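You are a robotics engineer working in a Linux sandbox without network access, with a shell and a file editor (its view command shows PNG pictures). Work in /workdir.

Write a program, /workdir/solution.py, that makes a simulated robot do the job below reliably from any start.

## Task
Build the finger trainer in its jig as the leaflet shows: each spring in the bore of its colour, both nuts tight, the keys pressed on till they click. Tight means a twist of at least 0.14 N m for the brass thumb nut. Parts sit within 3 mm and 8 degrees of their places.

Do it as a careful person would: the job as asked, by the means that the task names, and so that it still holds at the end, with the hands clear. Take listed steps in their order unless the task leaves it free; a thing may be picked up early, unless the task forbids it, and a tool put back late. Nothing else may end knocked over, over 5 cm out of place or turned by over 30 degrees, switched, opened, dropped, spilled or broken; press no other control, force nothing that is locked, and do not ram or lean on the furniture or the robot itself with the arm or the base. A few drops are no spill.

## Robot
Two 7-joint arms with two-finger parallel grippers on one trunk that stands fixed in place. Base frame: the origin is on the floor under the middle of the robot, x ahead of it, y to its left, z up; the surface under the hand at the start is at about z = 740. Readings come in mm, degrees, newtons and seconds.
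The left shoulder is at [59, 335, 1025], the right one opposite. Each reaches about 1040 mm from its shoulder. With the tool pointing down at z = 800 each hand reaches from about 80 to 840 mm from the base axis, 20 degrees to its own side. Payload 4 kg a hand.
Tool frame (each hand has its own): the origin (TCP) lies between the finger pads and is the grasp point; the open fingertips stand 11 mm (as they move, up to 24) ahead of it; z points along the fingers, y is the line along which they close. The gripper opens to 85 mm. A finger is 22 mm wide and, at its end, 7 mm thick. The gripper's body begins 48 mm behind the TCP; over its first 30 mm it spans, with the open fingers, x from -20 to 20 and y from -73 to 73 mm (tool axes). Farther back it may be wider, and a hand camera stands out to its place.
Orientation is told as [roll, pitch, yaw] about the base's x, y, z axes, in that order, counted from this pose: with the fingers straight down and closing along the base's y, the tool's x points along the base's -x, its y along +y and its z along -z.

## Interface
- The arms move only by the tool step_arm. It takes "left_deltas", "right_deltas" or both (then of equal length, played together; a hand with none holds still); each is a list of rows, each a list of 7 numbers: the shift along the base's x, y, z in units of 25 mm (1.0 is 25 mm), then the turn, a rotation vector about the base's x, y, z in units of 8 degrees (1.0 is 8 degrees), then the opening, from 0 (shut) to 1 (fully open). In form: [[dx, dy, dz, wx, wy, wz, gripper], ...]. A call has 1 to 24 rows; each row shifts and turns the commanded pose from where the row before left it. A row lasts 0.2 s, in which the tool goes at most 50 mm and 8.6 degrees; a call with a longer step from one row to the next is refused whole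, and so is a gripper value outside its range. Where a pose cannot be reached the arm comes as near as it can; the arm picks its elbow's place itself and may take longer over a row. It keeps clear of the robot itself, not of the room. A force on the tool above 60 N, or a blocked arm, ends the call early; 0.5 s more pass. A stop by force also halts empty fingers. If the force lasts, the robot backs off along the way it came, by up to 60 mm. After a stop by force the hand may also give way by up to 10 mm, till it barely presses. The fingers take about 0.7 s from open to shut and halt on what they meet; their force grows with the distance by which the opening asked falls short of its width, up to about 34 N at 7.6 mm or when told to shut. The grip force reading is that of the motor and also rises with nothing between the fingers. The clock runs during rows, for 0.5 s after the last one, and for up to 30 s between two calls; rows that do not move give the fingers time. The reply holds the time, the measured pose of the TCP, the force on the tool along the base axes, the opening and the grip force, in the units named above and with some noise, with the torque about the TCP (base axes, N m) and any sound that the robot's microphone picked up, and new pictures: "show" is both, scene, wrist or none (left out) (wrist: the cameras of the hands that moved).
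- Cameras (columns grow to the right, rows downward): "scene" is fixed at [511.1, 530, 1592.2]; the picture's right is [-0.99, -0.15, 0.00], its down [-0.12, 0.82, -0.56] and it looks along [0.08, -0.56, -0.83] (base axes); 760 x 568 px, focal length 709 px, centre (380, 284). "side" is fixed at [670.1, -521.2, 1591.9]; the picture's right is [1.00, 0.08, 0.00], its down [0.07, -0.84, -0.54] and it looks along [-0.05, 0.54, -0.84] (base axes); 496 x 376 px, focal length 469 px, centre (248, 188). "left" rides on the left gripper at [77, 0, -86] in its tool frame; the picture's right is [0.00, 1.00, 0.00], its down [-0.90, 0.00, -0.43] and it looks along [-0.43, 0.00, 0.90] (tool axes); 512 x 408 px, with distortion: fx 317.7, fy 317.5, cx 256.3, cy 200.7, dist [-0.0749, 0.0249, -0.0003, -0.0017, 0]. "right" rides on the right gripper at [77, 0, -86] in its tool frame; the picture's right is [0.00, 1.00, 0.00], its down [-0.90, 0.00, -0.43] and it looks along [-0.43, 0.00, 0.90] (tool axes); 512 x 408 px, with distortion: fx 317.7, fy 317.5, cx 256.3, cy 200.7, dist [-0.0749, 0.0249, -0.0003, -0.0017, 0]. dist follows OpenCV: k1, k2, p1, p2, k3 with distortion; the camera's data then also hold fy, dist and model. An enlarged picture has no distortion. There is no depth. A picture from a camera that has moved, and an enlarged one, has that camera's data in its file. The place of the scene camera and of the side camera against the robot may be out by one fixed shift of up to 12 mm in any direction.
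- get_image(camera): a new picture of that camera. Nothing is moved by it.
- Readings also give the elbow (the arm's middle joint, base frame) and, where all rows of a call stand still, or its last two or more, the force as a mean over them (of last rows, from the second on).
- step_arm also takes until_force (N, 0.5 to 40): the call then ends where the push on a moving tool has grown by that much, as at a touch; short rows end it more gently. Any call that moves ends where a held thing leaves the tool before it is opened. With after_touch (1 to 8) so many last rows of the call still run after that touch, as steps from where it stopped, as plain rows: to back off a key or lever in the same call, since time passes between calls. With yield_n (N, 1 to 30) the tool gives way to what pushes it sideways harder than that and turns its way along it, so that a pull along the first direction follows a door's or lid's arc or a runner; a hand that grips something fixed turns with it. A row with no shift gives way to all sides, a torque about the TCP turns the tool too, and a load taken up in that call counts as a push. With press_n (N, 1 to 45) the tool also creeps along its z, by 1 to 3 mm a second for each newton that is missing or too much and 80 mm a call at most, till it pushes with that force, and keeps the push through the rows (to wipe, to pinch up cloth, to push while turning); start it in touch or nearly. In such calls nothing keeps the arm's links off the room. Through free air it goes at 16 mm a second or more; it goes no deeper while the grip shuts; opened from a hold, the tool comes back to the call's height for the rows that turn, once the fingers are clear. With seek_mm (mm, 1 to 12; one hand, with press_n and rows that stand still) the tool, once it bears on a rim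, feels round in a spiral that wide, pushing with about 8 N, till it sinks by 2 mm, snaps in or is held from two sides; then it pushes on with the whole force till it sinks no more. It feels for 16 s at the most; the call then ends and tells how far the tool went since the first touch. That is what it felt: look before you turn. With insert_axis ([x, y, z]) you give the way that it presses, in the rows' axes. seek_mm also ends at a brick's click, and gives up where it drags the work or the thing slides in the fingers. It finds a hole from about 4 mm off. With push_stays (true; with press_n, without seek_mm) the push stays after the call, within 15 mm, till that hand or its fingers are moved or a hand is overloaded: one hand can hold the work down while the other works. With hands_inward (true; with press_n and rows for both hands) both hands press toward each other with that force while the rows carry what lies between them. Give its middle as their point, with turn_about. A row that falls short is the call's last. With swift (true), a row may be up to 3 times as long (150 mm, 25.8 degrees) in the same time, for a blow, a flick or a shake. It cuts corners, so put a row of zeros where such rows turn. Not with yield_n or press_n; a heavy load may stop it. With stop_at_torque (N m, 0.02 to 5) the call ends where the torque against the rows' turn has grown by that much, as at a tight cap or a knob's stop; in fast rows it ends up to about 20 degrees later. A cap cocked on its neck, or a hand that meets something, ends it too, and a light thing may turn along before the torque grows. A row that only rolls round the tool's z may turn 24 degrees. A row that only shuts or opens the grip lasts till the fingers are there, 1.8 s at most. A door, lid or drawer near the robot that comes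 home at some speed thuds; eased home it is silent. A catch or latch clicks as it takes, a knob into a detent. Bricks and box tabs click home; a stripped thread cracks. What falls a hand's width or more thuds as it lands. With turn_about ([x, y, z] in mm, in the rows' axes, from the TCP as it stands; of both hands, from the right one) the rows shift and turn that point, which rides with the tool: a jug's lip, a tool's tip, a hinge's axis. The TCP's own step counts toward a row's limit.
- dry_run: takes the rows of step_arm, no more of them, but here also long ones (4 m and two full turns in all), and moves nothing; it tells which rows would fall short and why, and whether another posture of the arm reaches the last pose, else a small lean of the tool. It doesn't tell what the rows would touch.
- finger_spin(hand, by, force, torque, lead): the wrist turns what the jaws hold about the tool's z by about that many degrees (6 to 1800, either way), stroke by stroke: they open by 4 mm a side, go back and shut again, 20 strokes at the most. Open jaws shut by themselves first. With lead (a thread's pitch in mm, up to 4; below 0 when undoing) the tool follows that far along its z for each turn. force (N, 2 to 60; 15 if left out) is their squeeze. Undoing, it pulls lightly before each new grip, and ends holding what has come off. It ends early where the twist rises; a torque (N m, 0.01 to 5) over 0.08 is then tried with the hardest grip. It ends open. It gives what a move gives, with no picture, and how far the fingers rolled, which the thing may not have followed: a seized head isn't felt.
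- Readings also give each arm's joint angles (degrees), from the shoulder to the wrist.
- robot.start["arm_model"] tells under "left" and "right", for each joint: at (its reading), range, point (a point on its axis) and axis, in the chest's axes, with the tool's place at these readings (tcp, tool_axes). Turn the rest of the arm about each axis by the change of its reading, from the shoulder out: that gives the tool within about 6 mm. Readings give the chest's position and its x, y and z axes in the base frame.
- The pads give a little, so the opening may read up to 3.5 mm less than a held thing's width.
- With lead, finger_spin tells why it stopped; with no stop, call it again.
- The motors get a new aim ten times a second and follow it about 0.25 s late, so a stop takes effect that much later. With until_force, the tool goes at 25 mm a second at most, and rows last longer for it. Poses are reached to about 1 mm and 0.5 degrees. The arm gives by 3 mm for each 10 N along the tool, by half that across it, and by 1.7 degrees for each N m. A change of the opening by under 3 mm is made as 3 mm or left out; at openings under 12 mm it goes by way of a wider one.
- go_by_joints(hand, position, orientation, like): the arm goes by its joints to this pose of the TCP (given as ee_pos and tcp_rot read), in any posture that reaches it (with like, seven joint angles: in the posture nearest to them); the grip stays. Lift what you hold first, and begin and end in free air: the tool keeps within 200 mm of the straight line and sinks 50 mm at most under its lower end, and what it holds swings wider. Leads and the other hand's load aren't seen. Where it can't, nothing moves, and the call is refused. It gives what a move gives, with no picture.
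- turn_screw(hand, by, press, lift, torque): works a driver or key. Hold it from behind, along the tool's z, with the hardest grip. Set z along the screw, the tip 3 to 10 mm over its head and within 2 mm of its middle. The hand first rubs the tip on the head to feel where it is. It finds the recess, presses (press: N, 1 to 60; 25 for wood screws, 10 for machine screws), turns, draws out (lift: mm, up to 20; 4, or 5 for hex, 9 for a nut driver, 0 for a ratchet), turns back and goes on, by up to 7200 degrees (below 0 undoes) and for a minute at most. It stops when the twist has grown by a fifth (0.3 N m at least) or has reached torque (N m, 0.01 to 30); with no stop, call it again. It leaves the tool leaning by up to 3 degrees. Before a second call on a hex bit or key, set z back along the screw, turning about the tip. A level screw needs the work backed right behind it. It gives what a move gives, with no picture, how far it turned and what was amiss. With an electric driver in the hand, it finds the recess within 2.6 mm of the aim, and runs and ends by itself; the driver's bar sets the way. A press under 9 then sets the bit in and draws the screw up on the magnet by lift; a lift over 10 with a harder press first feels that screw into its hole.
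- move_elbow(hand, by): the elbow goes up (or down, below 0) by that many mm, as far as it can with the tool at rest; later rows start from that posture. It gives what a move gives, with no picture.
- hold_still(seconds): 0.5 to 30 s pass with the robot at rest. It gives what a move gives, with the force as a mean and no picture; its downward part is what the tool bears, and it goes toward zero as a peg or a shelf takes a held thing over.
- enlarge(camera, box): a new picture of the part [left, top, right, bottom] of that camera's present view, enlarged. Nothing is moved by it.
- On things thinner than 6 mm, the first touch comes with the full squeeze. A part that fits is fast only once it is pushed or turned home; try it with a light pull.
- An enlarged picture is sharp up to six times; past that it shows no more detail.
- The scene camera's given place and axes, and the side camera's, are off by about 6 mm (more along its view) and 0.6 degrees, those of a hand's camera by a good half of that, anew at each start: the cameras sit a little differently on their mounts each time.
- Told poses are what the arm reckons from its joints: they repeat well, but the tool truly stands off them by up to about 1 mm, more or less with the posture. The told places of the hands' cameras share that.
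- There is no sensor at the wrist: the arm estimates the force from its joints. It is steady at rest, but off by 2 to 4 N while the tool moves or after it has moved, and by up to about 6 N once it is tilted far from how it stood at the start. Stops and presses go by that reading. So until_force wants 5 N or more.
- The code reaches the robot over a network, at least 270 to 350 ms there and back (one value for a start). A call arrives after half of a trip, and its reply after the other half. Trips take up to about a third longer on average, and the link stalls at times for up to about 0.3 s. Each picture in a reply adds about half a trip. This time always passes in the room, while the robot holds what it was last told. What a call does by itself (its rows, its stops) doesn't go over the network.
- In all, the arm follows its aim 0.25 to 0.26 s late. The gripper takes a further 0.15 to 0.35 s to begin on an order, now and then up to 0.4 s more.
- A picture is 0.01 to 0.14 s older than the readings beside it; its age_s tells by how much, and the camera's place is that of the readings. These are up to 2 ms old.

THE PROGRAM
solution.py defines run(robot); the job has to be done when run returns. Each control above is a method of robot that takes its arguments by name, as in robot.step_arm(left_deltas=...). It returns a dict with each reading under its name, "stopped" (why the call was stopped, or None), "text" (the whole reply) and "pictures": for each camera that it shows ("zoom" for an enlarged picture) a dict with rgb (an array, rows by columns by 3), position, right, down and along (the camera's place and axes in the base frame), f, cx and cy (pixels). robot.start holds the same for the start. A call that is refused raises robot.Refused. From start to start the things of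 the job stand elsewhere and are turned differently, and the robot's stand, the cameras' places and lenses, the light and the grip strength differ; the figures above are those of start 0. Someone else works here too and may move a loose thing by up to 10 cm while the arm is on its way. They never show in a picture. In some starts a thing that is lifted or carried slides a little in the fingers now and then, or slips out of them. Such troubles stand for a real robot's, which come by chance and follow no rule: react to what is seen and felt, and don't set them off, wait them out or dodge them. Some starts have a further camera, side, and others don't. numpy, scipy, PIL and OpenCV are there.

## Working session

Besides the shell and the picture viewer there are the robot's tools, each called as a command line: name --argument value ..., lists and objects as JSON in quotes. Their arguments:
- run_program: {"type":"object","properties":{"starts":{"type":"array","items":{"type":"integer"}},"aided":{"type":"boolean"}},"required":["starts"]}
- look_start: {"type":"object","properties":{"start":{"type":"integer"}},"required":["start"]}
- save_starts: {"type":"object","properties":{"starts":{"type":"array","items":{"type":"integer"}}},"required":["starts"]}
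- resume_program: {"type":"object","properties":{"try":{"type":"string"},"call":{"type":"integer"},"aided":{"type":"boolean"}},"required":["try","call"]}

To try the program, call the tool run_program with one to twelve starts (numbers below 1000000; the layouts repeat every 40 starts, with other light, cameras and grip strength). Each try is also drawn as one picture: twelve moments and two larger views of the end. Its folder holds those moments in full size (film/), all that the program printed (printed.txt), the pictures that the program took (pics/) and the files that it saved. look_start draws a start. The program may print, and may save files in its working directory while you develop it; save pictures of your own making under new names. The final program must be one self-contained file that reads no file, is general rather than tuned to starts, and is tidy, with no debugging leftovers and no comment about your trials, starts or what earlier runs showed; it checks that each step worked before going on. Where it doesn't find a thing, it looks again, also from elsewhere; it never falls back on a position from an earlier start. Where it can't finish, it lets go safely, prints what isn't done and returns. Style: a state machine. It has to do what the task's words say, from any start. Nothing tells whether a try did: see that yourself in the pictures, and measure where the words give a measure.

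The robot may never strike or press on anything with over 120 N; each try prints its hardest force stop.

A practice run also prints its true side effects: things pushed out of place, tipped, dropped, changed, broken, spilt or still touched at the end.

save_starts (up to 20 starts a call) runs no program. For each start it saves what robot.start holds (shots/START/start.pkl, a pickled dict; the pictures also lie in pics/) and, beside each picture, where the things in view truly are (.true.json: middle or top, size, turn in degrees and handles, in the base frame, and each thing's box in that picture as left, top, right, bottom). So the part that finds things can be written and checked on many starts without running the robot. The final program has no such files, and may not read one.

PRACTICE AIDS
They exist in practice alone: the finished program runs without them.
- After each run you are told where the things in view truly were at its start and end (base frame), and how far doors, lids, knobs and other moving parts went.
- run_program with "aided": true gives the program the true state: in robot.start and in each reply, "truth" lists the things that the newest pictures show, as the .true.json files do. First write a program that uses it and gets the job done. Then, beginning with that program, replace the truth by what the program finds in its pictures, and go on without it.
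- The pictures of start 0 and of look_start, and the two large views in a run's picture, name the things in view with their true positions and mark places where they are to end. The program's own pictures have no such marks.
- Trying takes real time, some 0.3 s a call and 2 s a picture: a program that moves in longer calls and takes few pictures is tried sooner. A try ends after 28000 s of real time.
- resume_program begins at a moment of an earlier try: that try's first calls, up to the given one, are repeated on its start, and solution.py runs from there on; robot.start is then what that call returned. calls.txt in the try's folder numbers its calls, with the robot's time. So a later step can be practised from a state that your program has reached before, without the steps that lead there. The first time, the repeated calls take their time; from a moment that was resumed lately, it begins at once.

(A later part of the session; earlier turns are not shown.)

View /workdir/view/a.png

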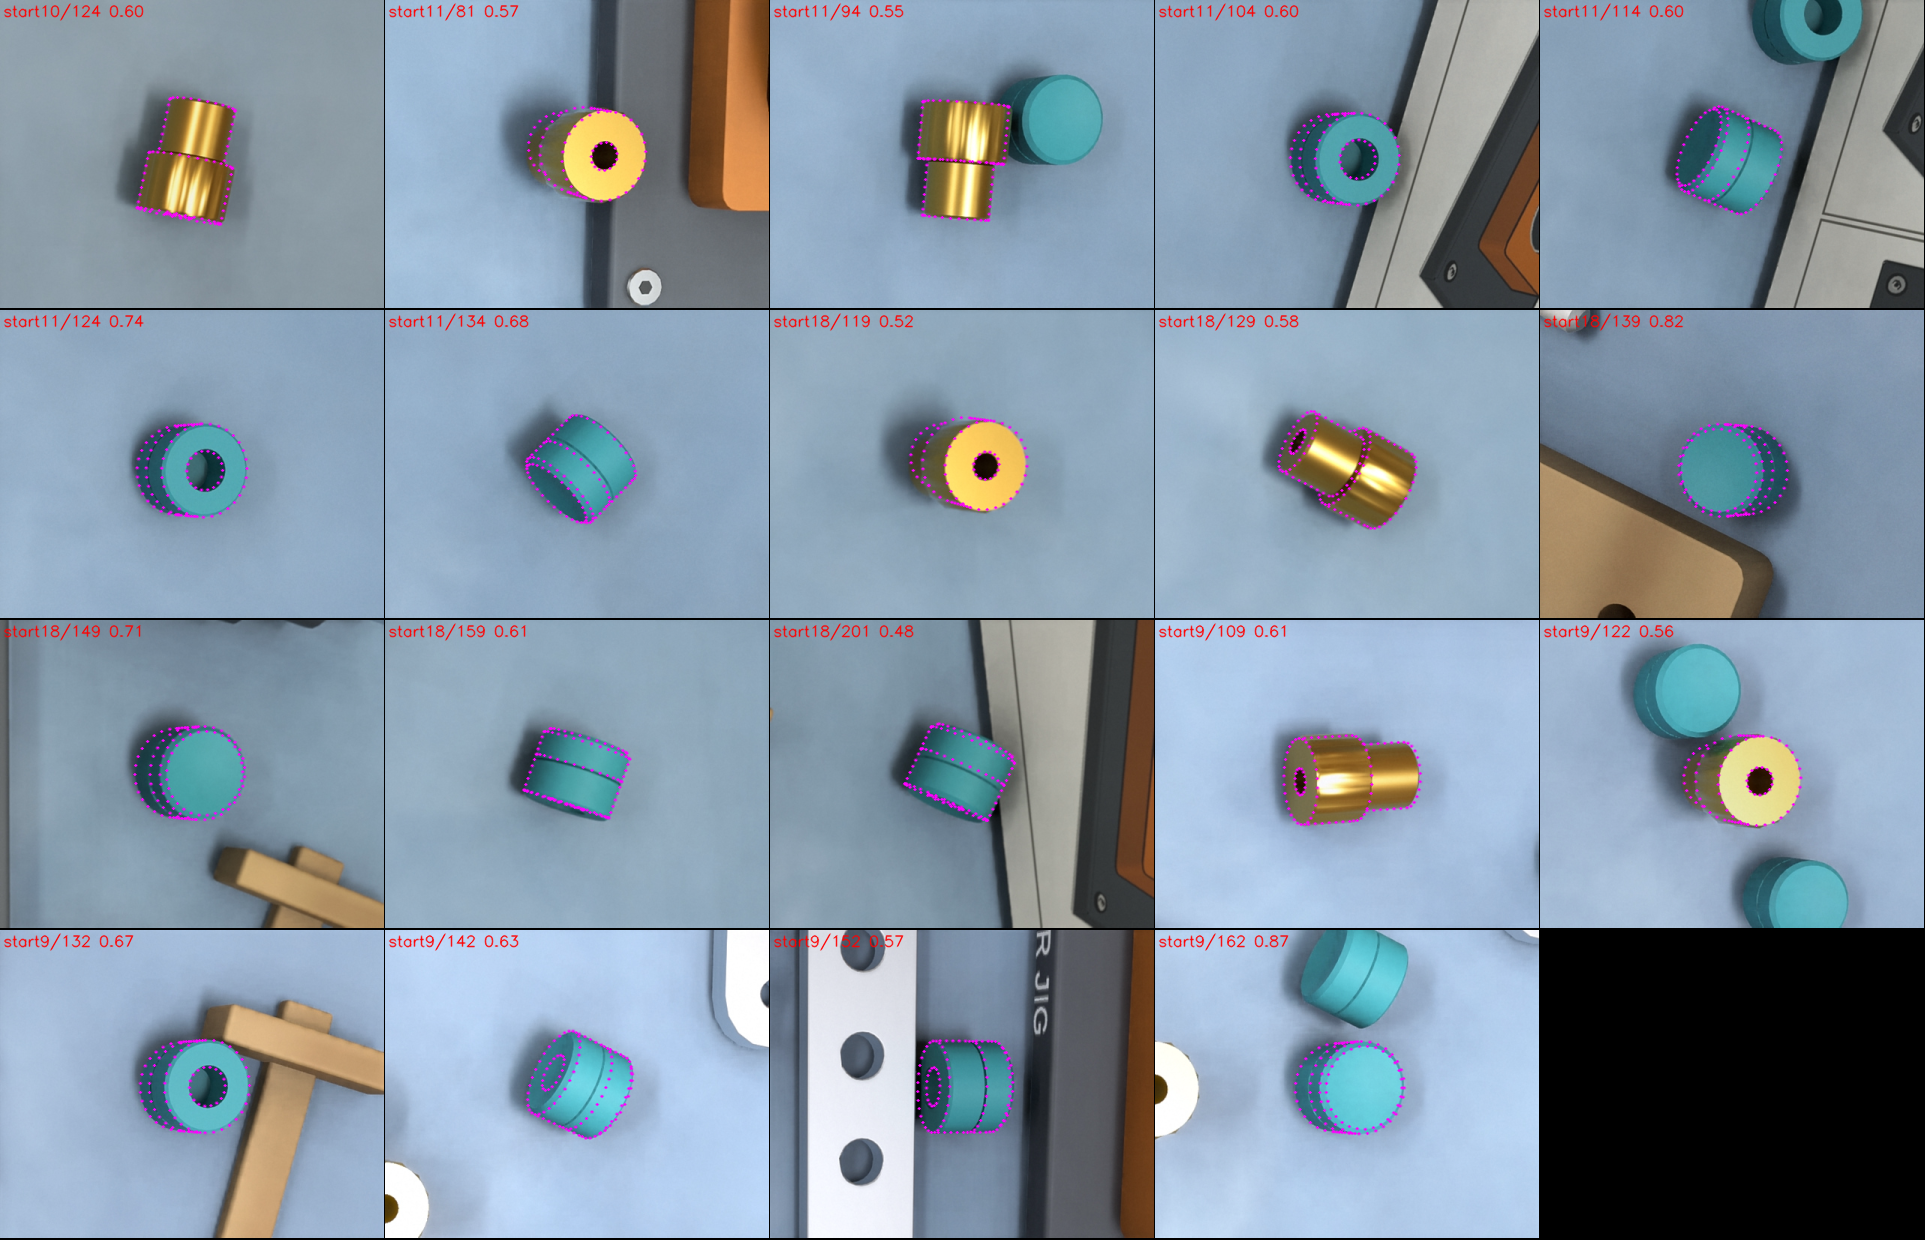

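```bash
cd /workdir && wc -l src/*.py && cat src/a_geometry.py src/b_vision.py
```

```text
  119 src/a_geometry.py
  257 src/b_vision.py
  242 src/c_arm.py
  222 src/d_shapes.py
  341 src/e_parts.py
  116 src/f_planning.py
  451 src/g_job.py
  108 src/z_dev.py
 1856 total
from collections import Counter
from dataclasses import dataclass
from enum import Enum
from itertools import product
from typing import Callable

import cv2
import numpy as np
from scipy.ndimage import gaussian_filter1d
from scipy.spatial.transform import Rotation

# ----------------------------------------------------------------------------
# Geometry.  Lengths are in mm, angles in degrees, poses are 4 x 4 matrices.
# ----------------------------------------------------------------------------

X, Y, Z = np.eye(3)
FINGERS_DOWN = np.diag([-1.0, 1.0, -1.0])


def turn(axis, degrees):
    return Rotation.from_rotvec(unit(axis) * degrees, degrees=True).as_matrix()


def turn_vector(matrix):
    return Rotation.from_matrix(matrix).as_rotvec(degrees=True)


def unit(vector):
    vector = np.asarray(vector, float)
    return vector / (np.linalg.norm(vector, axis=-1, keepdims=True) + 1e-12)


def norm(vector):
    return float(np.linalg.norm(vector))


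def pose(place=(0, 0, 0), axes=None):
    matrix = np.eye(4)
    matrix[:3, 3] = place
    if axes is not None:
        matrix[:3, :3] = axes
    return matrix


def small_pose(six):
    return pose(six[:3], Rotation.from_rotvec(six[3:], degrees=True).as_matrix())


def step_between(start, end):
    """The shift and the turn vector, in the base's axes, from one pose to another."""
    return np.r_[end[:3, 3] - start[:3, 3], turn_vector(end[:3, :3] @ start[:3, :3].T)]


def stepped(start, step):
    return pose(start[:3, 3] + step[:3], small_pose(step)[:3, :3] @ start[:3, :3])


def inverse(matrix):
    return np.linalg.inv(matrix)


def apply(matrix, points):
    return np.asarray(points, float) @ matrix[:3, :3].T + matrix[:3, 3]


def apply_each(matrices, points):
    return np.einsum("cij,nj->cni", matrices[:, :3, :3], points) + matrices[:, None, :3, 3]


def place_of(matrix):
    return matrix[:3, 3].copy()


def shifted(matrix, shift):
    return pose(shift) @ matrix


def heading(vector):
    return float(np.degrees(np.arctan2(vector[1], vector[0])))


def wrap(degrees):
    return (degrees + 180.0) % 360.0 - 180.0


def angle_between(a, b):
    return float(np.degrees(np.arccos(np.clip(unit(a) @ unit(b), -1, 1))))


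def attitude(yaw, pitch=0.0, roll=0.0):
    """Tool axes.  The pitch, about the closing line, leans the wrist to the camera's side."""
    return turn(Z, yaw) @ turn(X, roll) @ turn(Y, -pitch) @ FINGERS_DOWN


def attitude_angles(axes):
    yaw, roll, pitch = Rotation.from_matrix(axes @ FINGERS_DOWN).as_euler("ZXY", degrees=True)
    return np.array([yaw, -pitch, roll])


def corners(where, half_length, half_width, height, foot=0.0):
    return apply(where, list(product((-half_length, half_length), (-half_width, half_width), (foot, height))))


def box_distance(points, where, half_length, half_width, height):
    """How far each point lies outside a box that stands on the table; below 0 inside."""
    local = apply(inverse(where), points)
    beyond = np.stack([abs(local[..., 0]) - half_length, abs(local[..., 1]) - half_width,
                       local[..., 2] - height], -1)
    return np.linalg.norm(np.maximum(beyond, 0), axis=-1) + np.minimum(beyond.max(-1), 0)


def hidden_by(eye, points, where, low, high):
    """Which of the lines of sight from the eye to the points pass through a box."""
    start = apply(inverse(where), eye)
    rays = apply(inverse(where), points) - start
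    rays = np.where(np.abs(rays) < 1e-6, 1e-6, rays)
    a, b = (np.array(low) - start) / rays, (np.array(high) - start) / rays
    enter, leave = np.minimum(a, b).max(-1), np.maximum(a, b).min(-1)
    return (enter < leave) & (enter < 1) & (leave > 0)


# ----------------------------------------------------------------------------
# Pictures, and the fitting of outlines to them
# ----------------------------------------------------------------------------

CAMERA_TILT = 25.49
CAMERA_MOUNT = pose([76.76, 0.0, -86.69], turn(Y, -CAMERA_TILT) @ turn(Z, 90))
CAMERA_SIZE = np.array([512.0, 408.0])
PAD_HALF_WIDTH, PAD_LENGTH, PAD_THICKNESS, PAD_RUBBER = 11.0, 37.35, 6.66, 1.64


def fingertip_reach(opening):
    """How far the fingertips stand ahead of the TCP; they swing on links."""
    return float(np.sqrt(57.49 ** 2 - (opening / 2 - 5.5) ** 2) - 33.3)


def finger_boxes(tool, opening):
    """Boxes round the pads and their links, each a pose with two opposite corners."""
    half, tip = opening / 2, fingertip_reach(opening)
    return [(tool, (-x, side * (half + inner), tip - back), (x, side * (half + outer), tip - front))
            for x, inner, outer, back, front in ((11.5, -0.6, 8, 38, -0.3), (8, 7, 19, 38, 8), (15, 1, 30, 70, 38))
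            for side in (1, -1)]


# Colours are told against the table's mat, which cancels light and colour cast.
# The arguments are logarithms: red over green, blue over green, and brightness.
COLOURS = {
    "mat": lambda r, b, light: (abs(r - b) < 0.11) & (abs(b) < 0.12),
    "orange": lambda r, b, light: (r > 0.47) & (b < -0.52) & (light > -0.7),
    "wood": lambda r, b, light: (r > 0.27) & (r < 0.5) & (b < -0.33) & (b > -0.2 - 1.2 * r),
    "white": lambda r, b, light: (r - b > 0.12) & (r - b < 0.54) & (r > 0) & (light > -0.2),
    "brass": lambda r, b, light: COLOURS["yellow"](r, b, light) | ((r - b > 0.2) & (light > 0.35)),
    "teal": lambda r, b, light: (r < -0.27) & (abs(b + 0.07) < 0.2),
    "yellow": lambda r, b, light: (r > 0.1) & (r < 0.48) & (b < -0.24 - 1.2 * r),
    "red": lambda r, b, light: (r > 0.55) & (b > -0.1 - 0.5 * r),
    "green": lambda r, b, light: (r < 0.05) & (b < -0.3),
    "blue": lambda r, b, light: b > 0.14,
}


def told_camera(picture):
    axes = np.stack([picture["right"], picture["down"], picture["along"]], 1)
    return pose(picture["position"], Rotation.from_matrix(axes).as_matrix())


class View:
    """A picture of a hand's camera, with the camera's and the tool's pose."""

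    def __init__(self, picture, mount, opening, mat=None, told_mount=CAMERA_MOUNT):
        self.rgb, self.mat = picture["rgb"], mat
        self.focal = np.array([picture["f"], picture.get("fy", picture["f"])], float)
        self.centre = np.array([picture["cx"], picture["cy"]], float) - 0.5
        self.distortion = np.array(picture.get("dist", np.zeros(5)), float)
        self.tool = told_camera(picture) @ inverse(told_mount)
        self.camera = self.tool @ mount
        self.opening, self.screens = opening, finger_boxes(self.tool, opening)
        self.smooth = cv2.GaussianBlur(self.rgb.astype(np.float32), (0, 0), 1.0)
        self.light = cv2.GaussianBlur((self.rgb.astype(np.float32) / 255) ** 2.2, (0, 0), 1.0)

    @property
    def eye(self):
        return place_of(self.camera)

    def project(self, points):
        seen = apply(inverse(self.camera), points)
        depth = np.maximum(seen[..., 2], 1.0)
        x, y = np.clip(seen[..., 0] / depth, -2, 2), np.clip(seen[..., 1] / depth, -2, 2)
        k1, k2, p1, p2, _ = self.distortion
        r2 = x * x + y * y
        gain = 1 + k1 * r2 + k2 * r2 * r2
        bent = np.stack([x * gain + 2 * p1 * x * y + p2 * (r2 + 2 * x * x),
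                         y * gain + p1 * (r2 + 2 * y * y) + 2 * p2 * x * y], -1)
        return self.centre + self.focal * bent

    def point_at(self, pixels, height):
        """Where the rays of these pixels meet the level plane at that height."""
        bent = (np.asarray(pixels, float) - self.centre) / self.focal
        straight = bent
        for _ in range(4):
            r2 = (straight ** 2).sum(-1, keepdims=True)
            straight = bent / (1 + self.distortion[0] * r2 + self.distortion[1] * r2 * r2)
        rays = np.concatenate([straight, np.ones_like(straight[..., :1])], -1) @ self.camera[:3, :3].T
        return self.eye + rays * (height - self.eye[2]) / np.minimum(rays[..., 2:], -0.05)

    def scale_at(self, point):
        """Pixels for each mm at that point."""
        return self.focal[0] / max(apply(inverse(self.camera), point)[2], 1.0)

    def shows(self, points, margin=4):
        """Which points lie in the picture, and not behind the fingers or what they hold."""
        pixels = self.project(points)
        size = np.array(self.rgb.shape[1::-1])
        inside = ((pixels > margin) & (pixels < size - margin)).all(-1)
        for box in self.screens:
            inside &= ~hidden_by(self.eye, points, *box)
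        return inside

    def sample(self, image, pixels):
        """Values of an image of this view at pixels of any shape (..., 2)."""
        flat = pixels.reshape(-1, 2).astype(np.float32)
        rows = -(-len(flat) // 1024)
        padded = np.zeros((rows * 1024, 2), np.float32)
        padded[:len(flat)] = flat
        values = cv2.remap(image, padded.reshape(rows, 1024, 2), None, cv2.INTER_LINEAR,
                           borderMode=cv2.BORDER_REPLICATE)
        return values.reshape(rows * 1024, -1)[:len(flat)].reshape(pixels.shape[:-1] + image.shape[2:])

    @property
    def free_rows(self):
        """How many of the picture's rows, from its top, are clear of the fingers."""
        corner = apply(self.tool, [PAD_HALF_WIDTH, 0, fingertip_reach(self.opening)])
        return int(np.clip(self.project(corner)[1] - 5, 1, len(self.rgb)))

    def mat_colour(self):
        tones = np.log(self.smooth[:self.free_rows:2, ::2].reshape(-1, 3) + 4)
        blueness = tones[:, 2] - tones[:, 0]
        return np.median(tones[abs(blueness - np.percentile(blueness, 70)) < 0.1], 0)

    def is_colour(self, name, values):
        red, green, blue = np.moveaxis(np.log(values + 4) - self.mat, -1, 0)
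        return COLOURS[name](red - green, blue - green, green)

    def mask(self, name):
        return self.is_colour(name, self.smooth)

    def share(self, name, points):
        """The share of the points in view that have this colour."""
        points = points[self.shows(points, 1)]
        if len(points) == 0:
            return 0.0
        return float(self.is_colour(name, self.sample(self.smooth, self.project(points))).mean())

    def covered_by(self, points, margin=0.0):
        """A mask of the pixels that the points' hull takes up, widened by a margin in mm."""
        hull = cv2.convexHull(np.round(self.project(points)).astype(np.int32))
        mask = np.zeros(self.rgb.shape[:2], np.uint8)
        cv2.fillConvexPoly(mask, hull, 1)
        cv2.polylines(mask, [hull], True, 1, 1 + int(2 * margin * self.scale_at(points.mean(0))))
        return mask > 0


def line(start, end, count):
    """Points of an edge, each with the edge's direction: an array (count, 2, 3)."""
    start, end = np.array(start, float), np.array(end, float)
    along = (np.arange(count)[:, None] + 0.5) / count
    return np.stack([start + (end - start) * along, np.tile(unit(end - start), (count, 1))], 1)


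def arc(centre, radius, count, middle=0.0, half_span=180.0):
    angles = np.radians(middle + half_span * (2 * (np.arange(count) + 0.5) / count - 1))
    cos, sin, flat = np.cos(angles), np.sin(angles), np.zeros(count)
    return np.stack([np.array(centre, float) + radius * np.stack([cos, sin, flat], 1),
                     np.stack([-sin, cos, flat], 1)], 1)


def edges_in_view(view, outline, where):
    """The outline's points in the part's own axes that this view can show."""
    edges = np.concatenate(outline(apply(inverse(where), view.eye)))
    return edges[view.shows(apply(where, edges[:, 0]))]


def pixel_normals(view, edges, where):
    pixels = view.project(apply(where, edges[:, 0]))
    along = unit(view.project(apply(where, edges[:, 0] + 0.1 * edges[:, 1])) - pixels)
    return pixels, np.stack([along[:, 1], -along[:, 0]], 1)


def nearest_edges(view, pixels, normals, reach):
    """For each pixel, the strongest edge within reach along its normal."""
    reach = max(3, int(reach))
    steps = np.arange(-reach - 3, reach + 4)
    along = np.stack([-normals[:, 1], normals[:, 0]], 1)
    grid = (pixels[:, None, None] + normals[:, None, None] * steps[None, :, None, None]
            + along[:, None, None] * np.arange(-2, 3)[None, None, :, None])
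    profile = view.sample(view.light, grid).mean(2)
    slope = np.linalg.norm(gaussian_filter1d(profile, 1.0, axis=1, order=1), axis=2)
    contrast = 116 * slope / (gaussian_filter1d(profile.mean(2), 2.0, axis=1) + 0.004) ** 0.55
    merit = np.sqrt(contrast) * np.exp(-0.5 * (steps / reach) ** 2)
    merit[:, 1:-1] *= (slope[:, 1:-1] >= slope[:, 2:]) & (slope[:, 1:-1] >= slope[:, :-2])
    merit[:, :3] = merit[:, -3:] = 0
    rows, best = np.arange(len(pixels)), merit.argmax(1).clip(1, len(steps) - 2)
    before, peak, after = (slope[rows, best + k] for k in (-1, 0, 1))
    offset = steps[best] + np.clip(0.5 * (before - after) / (before - 2 * peak + after - 1e-12), -1, 1)
    return pixels + normals * offset[:, None], (merit[rows, best] > 0) & (contrast[rows, best] > 1.0)


def best_match(view, outline, guess, candidates, slack=0.35):
    """Of the candidate poses, the one whose outline lies best on the picture's edges."""
    edges = edges_in_view(view, outline, guess)
    if len(edges) < 8:
        return guess
    blur = max(1.0, slack * view.scale_at(place_of(guess)))
    tone = cv2.GaussianBlur(view.smooth, (0, 0), blur)
    slopes = [cv2.Sobel(tone, cv2.CV_32F, *order) * blur / 8 for order in ((1, 0), (0, 1))]
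    _, normals = pixel_normals(view, edges, guess)
    pixels = view.project(apply_each(candidates, edges[:, 0]))
    gx, gy = (view.sample(slope, pixels) for slope in slopes)
    across = np.linalg.norm(gx * normals[:, :1] + gy * normals[:, 1:], axis=-1)
    along = np.linalg.norm(gx * normals[:, 1:] - gy * normals[:, :1], axis=-1)
    merit = np.maximum(across - along, 0) / (across + 6.0)
    return candidates[merit.mean(1).argmax()]


def pose_grid(guess, pivot, *ranges):
    """Poses round a guess; each range is (which of the six freedoms, reach, step)."""
    axes = [np.arange(-round(reach / step), round(reach / step) + 1) * step for _, reach, step in ranges]
    mesh = np.stack(np.meshgrid(*axes, indexing="ij"), -1).reshape(-1, len(ranges))
    six = np.zeros((len(mesh), 6))
    six[:, [freedom for freedom, _, _ in ranges]] = mesh
    moves = np.tile(np.eye(4), (len(mesh), 1, 1))
    moves[:, :3, 3] = six[:, :3]
    moves[:, :3, :3] = Rotation.from_rotvec(six[:, 3:], degrees=True).as_matrix()
    return pivot @ moves @ inverse(pivot) @ guess


def fit_outline(sightings, guess, spread, pivot=None, reaches=(1.2, 0.8, 0.5, 0.4)):
    """Refines a pose so that outlines lie on the edges of their pictures.

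    sightings are pairs of a view and an outline.  spread tells how far the pose
    may be off, as three shifts and three turns in the pivot's axes.  Returns
    the pose and the share of the outline that found its edge.
    """
    pivot = guess if pivot is None else pivot
    stiffness = 1 / np.maximum(np.asarray(spread, float), 1e-3) ** 2
    six = np.zeros(6)

    def moved(by):
        return pivot @ small_pose(by) @ inverse(pivot) @ guess

    for reach in reaches:
        pairs, total = [], 0
        for view, outline in sightings:
            edges = edges_in_view(view, outline, moved(six))
            if len(edges) == 0:
                continue
            scale = view.scale_at(apply(moved(six), edges[:, 0].mean(0)))
            pixels, normals = pixel_normals(view, edges, moved(six))
            found, good = nearest_edges(view, pixels, normals, reach * scale)
            pairs.append((view, edges[good, 0], found[good], normals[good] / scale))
            close = max(0.25, 0.9 / scale)
            total += len(edges)
        if sum(len(points) for _, points, _, _ in pairs) < 8:
            return guess, 0.0

        def misses(by):
            where = moved(by)
            return np.concatenate([((view.project(apply(where, points)) - found) * normals).sum(1)
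                                   for view, points, found, normals in pairs])

        for width in (reach / 2, reach / 3, reach / 3):
            miss = misses(six)
            slope = np.stack([(misses(six + 1e-3 * step) - miss) / 1e-3 for step in np.eye(6)], 1)
            weight = 1 / (1 + (miss / width) ** 2) ** 2 / 0.2 ** 2
            six = six - np.linalg.solve(slope.T @ (slope * weight[:, None]) + np.diag(stiffness),
                                        slope.T @ (weight * miss) + stiffness * six)
    return moved(six), float((np.abs(misses(six)) < close).sum() / total)
```

```bash
cd /workdir && cat src/c_arm.py src/d_shapes.py
```

```text
# ----------------------------------------------------------------------------
# An arm with its gripper and its camera
# ----------------------------------------------------------------------------

FULL_OPENING = 85.0
WRIST_TO_TCP = 309.5
EASY_REACH, FULL_REACH = 714.0, 726.0
WORK_PITCH = -18.0
STILL = np.zeros(6)


def finger_outline(opening):
    """The edges of both pads as their camera sees them, in the tool's axes."""
    half, tip, x = opening / 2, fingertip_reach(opening), PAD_HALF_WIDTH
    root, corner = tip - PAD_LENGTH, tip - 3.5
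    edges = []
    for side in (1, -1):
        face, rubber, back = (side * (half + depth) for depth in (0.05, PAD_RUBBER, PAD_THICKNESS))
        edges += [line((x, back, tip - 5), (x, back, root + 2), 14),
                  line((x, rubber, tip - 5), (x, rubber, root + 2), 10),
                  line((-x, face, tip - 6), (-x, face, root + 2), 14),
                  line((-5, face, tip), (5, face, tip), 6),
                  line((x, rubber, corner), (x, back - side, corner), 7),
                  line((x, rubber + side, root), (x, back - side, root), 5)]
    return lambda eye: edges


def hand_points(opening):
    """Points on the skin of the fingers, the gripper's body and the camera, in the tool's axes."""
    half, tip = opening / 2, fingertip_reach(opening)
    points = []
    for back in (0, 5, 12, 20, 30, 40, 50, 60, 72, 84, 96):
        outer = min(half + 7 + 0.46 * max(back - 4, 0), 73)
        thick = PAD_HALF_WIDTH if back < 40 else 20
        points += [(x * thick, side * y, tip - back) for x in (-1, -0.5, 0, 0.5, 1) for side in (1, -1)
                   for y in (half, (half + outer) / 2, outer)]
    points += [point for z in (-92, -120, -150) for point in arc((0, 0, z), 43, 16)[:, 0]]
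    return np.concatenate([points, corners(CAMERA_MOUNT, 15, 15, 0, -30)])


class Arm:
    def __init__(self, rig, name):
        self.rig, self.name = rig, name
        self.side = 1 if name == "left" else -1
        self.lens, self.mat = rig.robot.start["pictures"][name], None
        self.offset = np.zeros(3)       # from the told TCP to the one that goes with the pictures
        self.mount = self.told_mount = inverse(self.tool) @ told_camera(self.lens)
        self.asked_opening = min(FULL_OPENING, self.read("grip_width"))
        model = rig.robot.start["arm_model"][name]
        self.shoulder = np.array(model["point"][1]) + rig.robot.start["chest position"]
        self.aim, self.free_moves = self.tool, 0

    # Readings

    def read(self, what):
        value = self.rig.readings[f"{self.name}_{what}"]
        return np.array(value, float) if isinstance(value, (list, tuple)) else value

    @property
    def tool(self):
        axes = Rotation.from_euler("xyz", self.read("tcp_rot"), degrees=True).as_matrix()
        return pose(self.read("ee_pos") + self.offset, axes @ FINGERS_DOWN)

    @property
    def opening(self):
        return self.read("grip_width")

    # Reach

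    def to_wrist(self, tool):
        return apply(tool, [0, 0, -WRIST_TO_TCP]) - self.shoulder

    def stretch(self, tool):
        return norm(self.to_wrist(tool))

    def twist(self, tool):
        """About how far the last joint stands from its middle at that pose."""
        return wrap(attitude_angles(tool[:3, :3])[0] - heading(self.to_wrist(tool)) - 180)

    def reaches(self, tool):
        return self.stretch(tool) < FULL_REACH and abs(self.twist(tool)) < 152

    def drawn_in(self, tool, reach=EASY_REACH):
        """The pose, shifted level toward the shoulder as far as the reach demands."""
        wrist = self.to_wrist(tool)
        excess = norm(wrist[:2]) - np.sqrt(max(reach ** 2 - wrist[2] ** 2, 0))
        return shifted(tool, -unit(wrist * [1, 1, 0]) * max(excess, 0))

    # Motion

    def play(self, steps, loaded=False, **options):
        """Plays steps (a shift and a turn vector each); tells why it was stopped, or None.

        loaded says that the tool bears on something, and so stays behind its aim.
        """
        for first in range(0, len(steps), 24):
            batch = steps[first:first + 24]
            rows = [[*map(float, step / [25, 25, 25, 8, 8, 8]), self.asked_opening / FULL_OPENING] for step in batch]
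            stopped = self.rig.call("step_arm", **{f"{self.name}_deltas": rows}, **options)
            for step in batch:
                self.aim = stepped(self.aim, step)
            if "show" in options:
                self.agree_with_camera()
            if stopped or not loaded:
                self.follow_aim(afresh=bool(stopped) or "press_n" in options)
            if stopped:
                return stopped
        return None

    def agree_with_camera(self):
        """Takes up the small gap between the told places of the tool and of its camera."""
        told = told_camera(self.rig.readings["pictures"][self.name]) @ inverse(self.told_mount)
        gap = place_of(told) - place_of(self.tool)
        self.offset, self.aim = self.offset + gap, shifted(self.aim, gap)

    def follow_aim(self, afresh):
        """Keeps track of the commanded pose, round which the readings scatter."""
        gap = step_between(self.aim, self.tool)
        self.free_moves = 0 if afresh or abs(gap).max() > 2 else self.free_moves + 1
        self.aim = stepped(self.aim, gap / min(self.free_moves + 1, 5))

    def steps_to(self, poses, speed):
        steps, here, start = [], self.aim, attitude_angles(self.aim[:3, :3])
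        wound = self.side * (160 - self.read("joint angles")[6])
        start[0] = wound + wrap(start[0] - wound)
        for goal in poses:
            end = attitude_angles(goal[:3, :3])
            end[0] = heading(self.to_wrist(goal)) + self.side * 180 + self.twist(goal)
            origin, way = place_of(here), place_of(goal) - place_of(here)
            count = int(np.ceil(max(norm(way) / (speed * 0.2), np.abs(end - start).sum() / 8.0, 1)))
            for share in np.arange(1, count + 1) / count:
                then = pose(origin + share * way, attitude(*(start + share * (end - start))))
                then = self.drawn_in(then, FULL_REACH + 2)
                steps.append(step_between(here, then))
                here = then
            start = end
        return steps

    def go(self, *poses, speed=170.0, rest=0, **options):
        """Goes in straight lines through the poses, at a speed in mm a second."""
        return self.play(self.steps_to(poses, speed) + [STILL] * rest, **options)

    def shift(self, by, speed=60.0, rest=0, **options):
        count = int(np.ceil(max(norm(by) / (speed * 0.2), 1)))
        return self.play([np.r_[by, 0, 0, 0] / count] * count + [STILL] * rest, **options)

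    def travel(self, goal, height, **options):
        """Goes up to a height, across, and down to the goal."""
        over = [self.drawn_in(shifted(end, Z * (height - end[2, 3])))
                for end in (self.aim, goal) if end[2, 3] < height - 1]
        return self.go(*over, goal, rest=1, **options)

    def miss(self, goal):
        """How far the fingertips are from where a pose would have them."""
        tip = Z * fingertip_reach(self.opening)
        return apply(self.tool, tip) - apply(goal, tip)

    def settle(self, goal, speed=70.0, within=0.35):
        """Goes to a pose, and corrects till the fingertips are close to it in the level."""
        stopped = self.go(goal, speed=speed, rest=1)
        for _ in range(3):
            miss = self.miss(goal)
            if stopped or norm(miss[:2]) < within:
                break
            stopped = self.play([np.r_[-0.7 * miss, 0, 0, 0]])
        return stopped

    def grip(self, opening):
        self.asked_opening = float(np.clip(opening, 0, FULL_OPENING))
        return self.play([STILL])

    def spin(self, degrees, lead, force, torque):
        """Turns what is between the jaws, stroke by stroke; tells why it stopped, or None."""
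        stopped = self.rig.call("finger_spin", hand=self.name, by=degrees, lead=lead, force=force, torque=torque)
        self.asked_opening = self.opening
        self.follow_aim(afresh=True)
        return stopped

    # Camera

    def over(self, eye, axes=None):
        """The tool's pose that brings the camera to a place, or as near as the arm reaches."""
        axes = attitude(90 * self.side, WORK_PITCH) if axes is None else axes
        return self.drawn_in(pose(eye - axes @ place_of(self.mount), axes))

    def view(self, picture):
        return View(picture, self.mount, self.opening, self.mat, self.told_mount)

    def look(self):
        """A whole picture; it has to show mostly the mat, which sets the colours."""
        view = self.view(self.rig.robot.get_image(camera=self.name)["pictures"][self.name])
        view.mat = self.mat = view.mat_colour()
        return view

    def look_at(self, points, margin=0.0):
        """An enlarged picture that holds the points, with a margin in mm."""
        seen = apply(inverse(self.tool @ self.mount), np.reshape(points, (-1, 3)))
        depth = np.maximum(seen[:, 2:], 20.0)
        pixels = self.lens["f"] * seen[:, :2] / depth + [self.lens["cx"], self.lens["cy"]]
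        rim = self.lens["f"] * margin / depth
        low, high = (pixels - rim).min(0), (pixels + rim).max(0)
        half = np.clip(((high - low) / CAMERA_SIZE).max(), 1 / 6, 0.98) * CAMERA_SIZE / 2
        middle = np.clip((low + high) / 2, half, CAMERA_SIZE - half)
        box = [int(round(edge)) for edge in np.r_[middle - half, middle + half]]
        return self.view(self.rig.robot.enlarge(camera=self.name, box=box)["pictures"]["zoom"])

    def calibrate(self):
        """Finds how the camera sits on its mount from the fingers; tells if that worked."""
        views = []
        for opening, sides in ((FULL_OPENING, [(1,), (-1,)]), (22.0, [(1, -1)])):
            self.grip(opening)
            tip = fingertip_reach(opening)
            for shown in sides:
                pads = list(product((-PAD_HALF_WIDTH, PAD_HALF_WIDTH), np.multiply(shown, opening / 2 + 4),
                                    (tip, tip - 34)))
                views.append(self.look_at(apply(self.tool, pads), 9))
        sightings = [(view, finger_outline(view.opening)) for view in views]
        for view in views:
            view.camera, view.screens = self.told_mount, []
        grid = pose_grid(np.eye(4), self.told_mount, (0, 10, 0.5), (1, 10, 0.5), (2, 15, 2.5))
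        fingers, quality = fit_outline(sightings, best_match(*sightings[-1], np.eye(4), grid),
                                       [5, 5, 5, 0.5, 0.5, 0.5], self.told_mount, (1.5, 1.2, 0.8, 0.5, 0.4, 0.3))
        self.mount = inverse(fingers) @ self.told_mount
        return quality > 0.75


class Rig:
    """The robot with its newest readings."""

    def __init__(self, robot):
        self.robot = robot
        self.readings = robot.start
        self.clicked = False
        self.arms = self.left, self.right = Arm(self, "left"), Arm(self, "right")

    def call(self, control, **arguments):
        self.readings = getattr(self.robot, control)(**arguments)
        sounds = [row for row in self.readings["text"].splitlines() if row.startswith("heard")]
        self.clicked |= any("snap" in sound or "click" in sound for sound in sounds)
        return self.readings["stopped"]


# ----------------------------------------------------------------------------
# The parts' shapes.  Each has its origin in the middle of its foot and z up;
# the x of the long ones points to the round end.  The jig's origin is on the
# floor of its pocket.  An outline gives the edges that show from a place.
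# ----------------------------------------------------------------------------

JIG_FLOOR, JIG_DEPTH = 10.0, 14.0
JIG_BASE, JIG_BLOCK = (115.0, 40.0, 0.0), (90.0, 22.0, JIG_DEPTH)
FRAME_HEIGHT, POST_TOP, STUD_TOP, STUD_X = 34.0, 53.0, 70.0, 66.0
BORES = {"yellow": -33.0, "red": -11.0, "green": 11.0, "blue": 33.0}
PLATE_THICKNESS = 6.0
TRAY_HEIGHT = 16.0
TRAINER = (78.0, 12.0, 88.0)


def rim(eye, radius, z, count, far=False, half_span=75.0, x=0.0):
    """The stretch of a level circle that faces the eye, or lies away from it."""
    return arc((x, 0, z), radius, count, heading(eye - x * X) + 180 * far, half_span)


def flanks(eye, radius, low, high, count, x=0.0):
    """The two lines at which an upright cylinder ends as seen from the eye."""
    distance = norm((eye - x * X)[:2])
    if distance < 1.5 * radius:
        return []
    spots = [x * X + turn(Z, heading(eye - x * X) + side * np.degrees(np.arccos(radius / distance))) @ X * radius
             for side in (1, -1)]
    return [line(spot + low * Z, spot + high * Z, count) for spot in spots]


def jig_outline(eye):
    z = JIG_DEPTH
    edges = [line((-78.65, -10, z), (-78.65, 10, z), 8), arc((STUD_X, 0, z), 12.65, 12, 0, 85)]
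    for side in (1, -1):
        edges += [line((-84, side * 22, z), (84, side * 22, z), 20),
                  line((side * 90, -16, z), (side * 90, 16, z), 10),
                  line((-75, side * 12.65, z), (64, side * 12.65, z), 20)]
    return edges


def label_outline(x):
    """The coloured strips on either side of a bore."""
    z, edges = FRAME_HEIGHT + 0.2, []
    for side in (1, -1):
        edges.append(line((x - 6, side * 8.5, z), (x + 6, side * 8.5, z), 4))
        edges += [line((x + end, side * 9, z), (x + end, side * 12, z), 1) for end in (7, -7)]
    return edges


def bore_outline(eye, x=0.0):
    return [arc((x, 0, FRAME_HEIGHT), 6.92, 16), *label_outline(x)]


def post_outline(eye, x):
    return [*flanks(eye, 2.45, POST_TOP + 8, STUD_TOP - 2, 4, x), rim(eye, 8.0, POST_TOP - 1.5, 8, far=True, x=x)]


def frame_top_outline(eye, bore=bore_outline):
    z, far = FRAME_HEIGHT, -12 * np.sign(eye[1])
    edges = [line((-78, -11, z), (-78, 11, z), 6)]
    for x in BORES.values():
        edges += bore(eye, x)
    for side in (1, -1):
        edges += [line((side * 42, far, z), (side * 58, far, z), 5), *post_outline(eye, side * STUD_X)]
    return edges


def side_label_outline(eye):
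    """The coloured patches on the frame's side, where that side shows."""
    near, z, edges = 12.2 * np.sign(eye[1]), FRAME_HEIGHT, []
    for x in BORES.values():
        edges += [line((x - 6, near, z - 12), (x + 6, near, z - 12), 4)]
        edges += [line((x + end, near, z - 11), (x + end, near, z - 1), 3) for end in (7, -7)]
    return edges if abs(eye[1]) > 45 else []


def frame_outline(eye):
    near = 12.2 * np.sign(eye[1])
    foot = [line((-70, near, 0), (60, near, 0), 20)] if abs(eye[1]) > 30 else []
    return frame_top_outline(eye) + side_label_outline(eye) + foot


def filled_frame_outline(eye):
    """The frame with springs and plungers in it, which hide the bores and the far strips."""
    sides = (1, -1) if abs(eye[1]) < 25 else (np.sign(eye[1]),)
    edges = side_label_outline(eye)
    for x in BORES.values():
        edges += [line((x + end, side * 9, FRAME_HEIGHT), (x + end, side * 12, FRAME_HEIGHT), 2)
                  for side in sides for end in (7, -7)]
        edges.append(rim(eye, 4.0, 76.5, 6, far=True, half_span=90, x=x))
    for x in (STUD_X, -STUD_X):
        edges += [arc((x, 0, STUD_TOP - 0.5), 2.2, 10), *flanks(eye, 2.45, POST_TOP + 3, STUD_TOP - 2, 4, x)]
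    return edges


def built_outline(eye):
    """The frame with the plate on it, from one side."""
    near, top = 12.1 * np.sign(eye[1]), POST_TOP + PLATE_THICKNESS
    return [*side_label_outline(eye), line((-62, near, POST_TOP), (62, near, POST_TOP), 30),
            *(line((side * 46, -near, top), (side * 55, -near, top), 5) for side in (1, -1))]


def plate_edge_outline(eye):
    z, edges = PLATE_THICKNESS, []
    for side in (1, -1):
        edges += [line((-62, side * 12.1, z), (62, side * 12.1, z), 24),
                  arc((side * STUD_X, 0, z), 12.0, 12, 90 - side * 90, 70)]
    return edges


def plate_outline(eye):
    holes = [arc((x, 0, PLATE_THICKNESS), 4.78, 14) for x in BORES.values()]
    holes += [arc((side * STUD_X, 0, PLATE_THICKNESS), 3.15, 10) for side in (1, -1)]
    return holes + plate_edge_outline(eye)


def stud_outline(eye):
    """A stud as it stands out of the plate; the origin is that of the frame, under the stud."""
    plate_top = POST_TOP + PLATE_THICKNESS
    return [rim(eye, 2.45, STUD_TOP - 0.8, 10, far=True, half_span=90),
            *flanks(eye, 2.45, plate_top + 2, STUD_TOP - 1, 5), rim(eye, 3.15, plate_top, 8)]


def spring_top_outline(eye):
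    return [rim(eye, 6.35, 39.2, 16, far=True, half_span=100), arc((0, 0, 39.2), 4.85, 16)]


def spring_outline(eye):
    return [*spring_top_outline(eye), rim(eye, 6.35, 0.8, 14), *flanks(eye, 6.2, 3, 37, 8)]


def plunger_top_outline(eye):
    return [arc((0, 0, 42), 2.5, 12), arc((0, 0, 40.5), 4.0, 16), *flanks(eye, 4.0, 26, 39, 4)]


def plunger_outline(eye):
    return [*plunger_top_outline(eye), rim(eye, 7.45, 13.2, 18, half_span=95)]


def nut_top_outline(eye):
    return [arc((0, 0, 24), 9.0, 24), arc((0, 0, 24), 2.8, 14)]


def nut_outline(eye):
    return [*nut_top_outline(eye), rim(eye, 7.0, 0.3, 8, half_span=50)]


def key_outline(eye):
    return [rim(eye, 9.5, 13.0, 18, far=True, half_span=85), rim(eye, 9.5, 0.4, 18, half_span=80),
            *flanks(eye, 9.5, 1, 12, 4)]


@dataclass(frozen=True, eq=False)
class Body:
    """A part's shape as it is known whichever way it lies."""
    outline: Callable
    skin: dict      # for each colour, points with the way they face (zero: every way)
    boxes: tuple    # that it fills, each by two opposite corners


def facing(points, way=(0, 0, 0)):
    return np.stack([points, np.tile(way, (len(points), 1))], 1)


def spots(xs, ys, z):
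    return np.array(list(product(xs, ys, np.atleast_1d(z))), float)


def ring(radius, z, count=12):
    return arc((0, 0, z), radius, count)[:, 0]


def turned_body(colour, *profile):
    """A round part, from its radii and heights from foot to top."""
    radii, heights = np.array(profile, float).T
    barrels = [(r, z, z2) for (r, z), (r2, z2) in zip(profile, profile[1:]) if r == r2]

    def outline(eye):
        edges = [arc((0, 0, z), r, int(2.5 * r) + 8) for r, z in profile]
        for r, low, high in barrels:
            edges += flanks(eye, r, low + 0.5, high - 0.5, int((high - low) / 2) + 1)
        edges = np.concatenate(edges)
        rays = edges[:, :1] + unit(eye - edges[:, :1]) * np.arange(0.5, 45, 0.5)[:, None]
        inside = np.hypot(rays[..., 0], rays[..., 1]) < np.interp(rays[..., 2], heights, radii, 0, 0) - 0.1
        return [edges[~inside.any(1)]]

    skin = np.concatenate([ring(r - 0.3, z, 8) for r, low, high in barrels for z in (low, high)])
    return Body(outline, {colour: facing(skin)}, tuple(((-r, -r, low - 1), (r, r, high + 1)) for r, low, high in barrels))


def tipped_frame_outline(eye):
    near, way = 12.1 * np.sign(eye[1]), unit(eye - FRAME_HEIGHT * Z)
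    edges = []
    for x in (STUD_X, -STUD_X):
        edges += flanks(eye, 8.0, FRAME_HEIGHT + 6, POST_TOP - 2, 4, x) + flanks(eye, 2.45, POST_TOP + 5, STUD_TOP, 4, x)
    if way[2] > 0.2:
        edges += [edge for x in BORES.values() for edge in bore_outline(eye, x)]
    if abs(way[1]) > 0.2:
        edges += [*side_label_outline(eye), line((-76, near, 0), (64, near, 0), 20), line((-78, near, 1), (-78, near, 33), 6)]
    if abs(way[1]) > 0.2 and way[2] < 0.2:
        edges.append(line((-52, near, FRAME_HEIGHT), (52, near, FRAME_HEIGHT), 16))
    return edges


def label_skin(x):
    xs = (x - 6, x + 6)
    return np.concatenate([facing(spots(xs, (-11.5, 11.5), FRAME_HEIGHT), Z),
                           *(facing(spots(xs, (side * 12.2,), (23, 33)), side * Y) for side in (1, -1))])


FRAME_BODY = Body(tipped_frame_outline, {colour: label_skin(x) for colour, x in BORES.items()},
                  (((-78, -12, 0), (78, 12, FRAME_HEIGHT)),
                   *(((x - r, -r, 0), (x + r, r, top)) for x in (STUD_X, -STUD_X) for r, top in ((8, POST_TOP), (2.5, STUD_TOP)))))
PLATE_BODY = Body(plate_outline,
                  {"white": facing(np.r_[spots(np.linspace(-66, 66, 9), (-11.5, 11.5), 6), spots((-77, 77), (0,), 6)])},
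                  (((-78, -12, 0), (78, 12, PLATE_THICKNESS)),))
SPRING_PROFILE = ((4.85, 0), (6.35, 0), (6.35, 40), (4.85, 40))
PLUNGER_PROFILE = ((3, 0), (4.5, 1.5), (4.5, 12), (7.45, 13.2), (7.45, 14.8), (4, 16), (4, 40.5), (2.5, 42))
NUT_PROFILE = ((2.8, 0), (7, 0), (7, 12), (9, 12), (9, 24), (2.8, 24))
KEY_PROFILE = ((4, 0), (9.5, 0), (9.5, 8), (9.5, 13), (8.5, 14))
```

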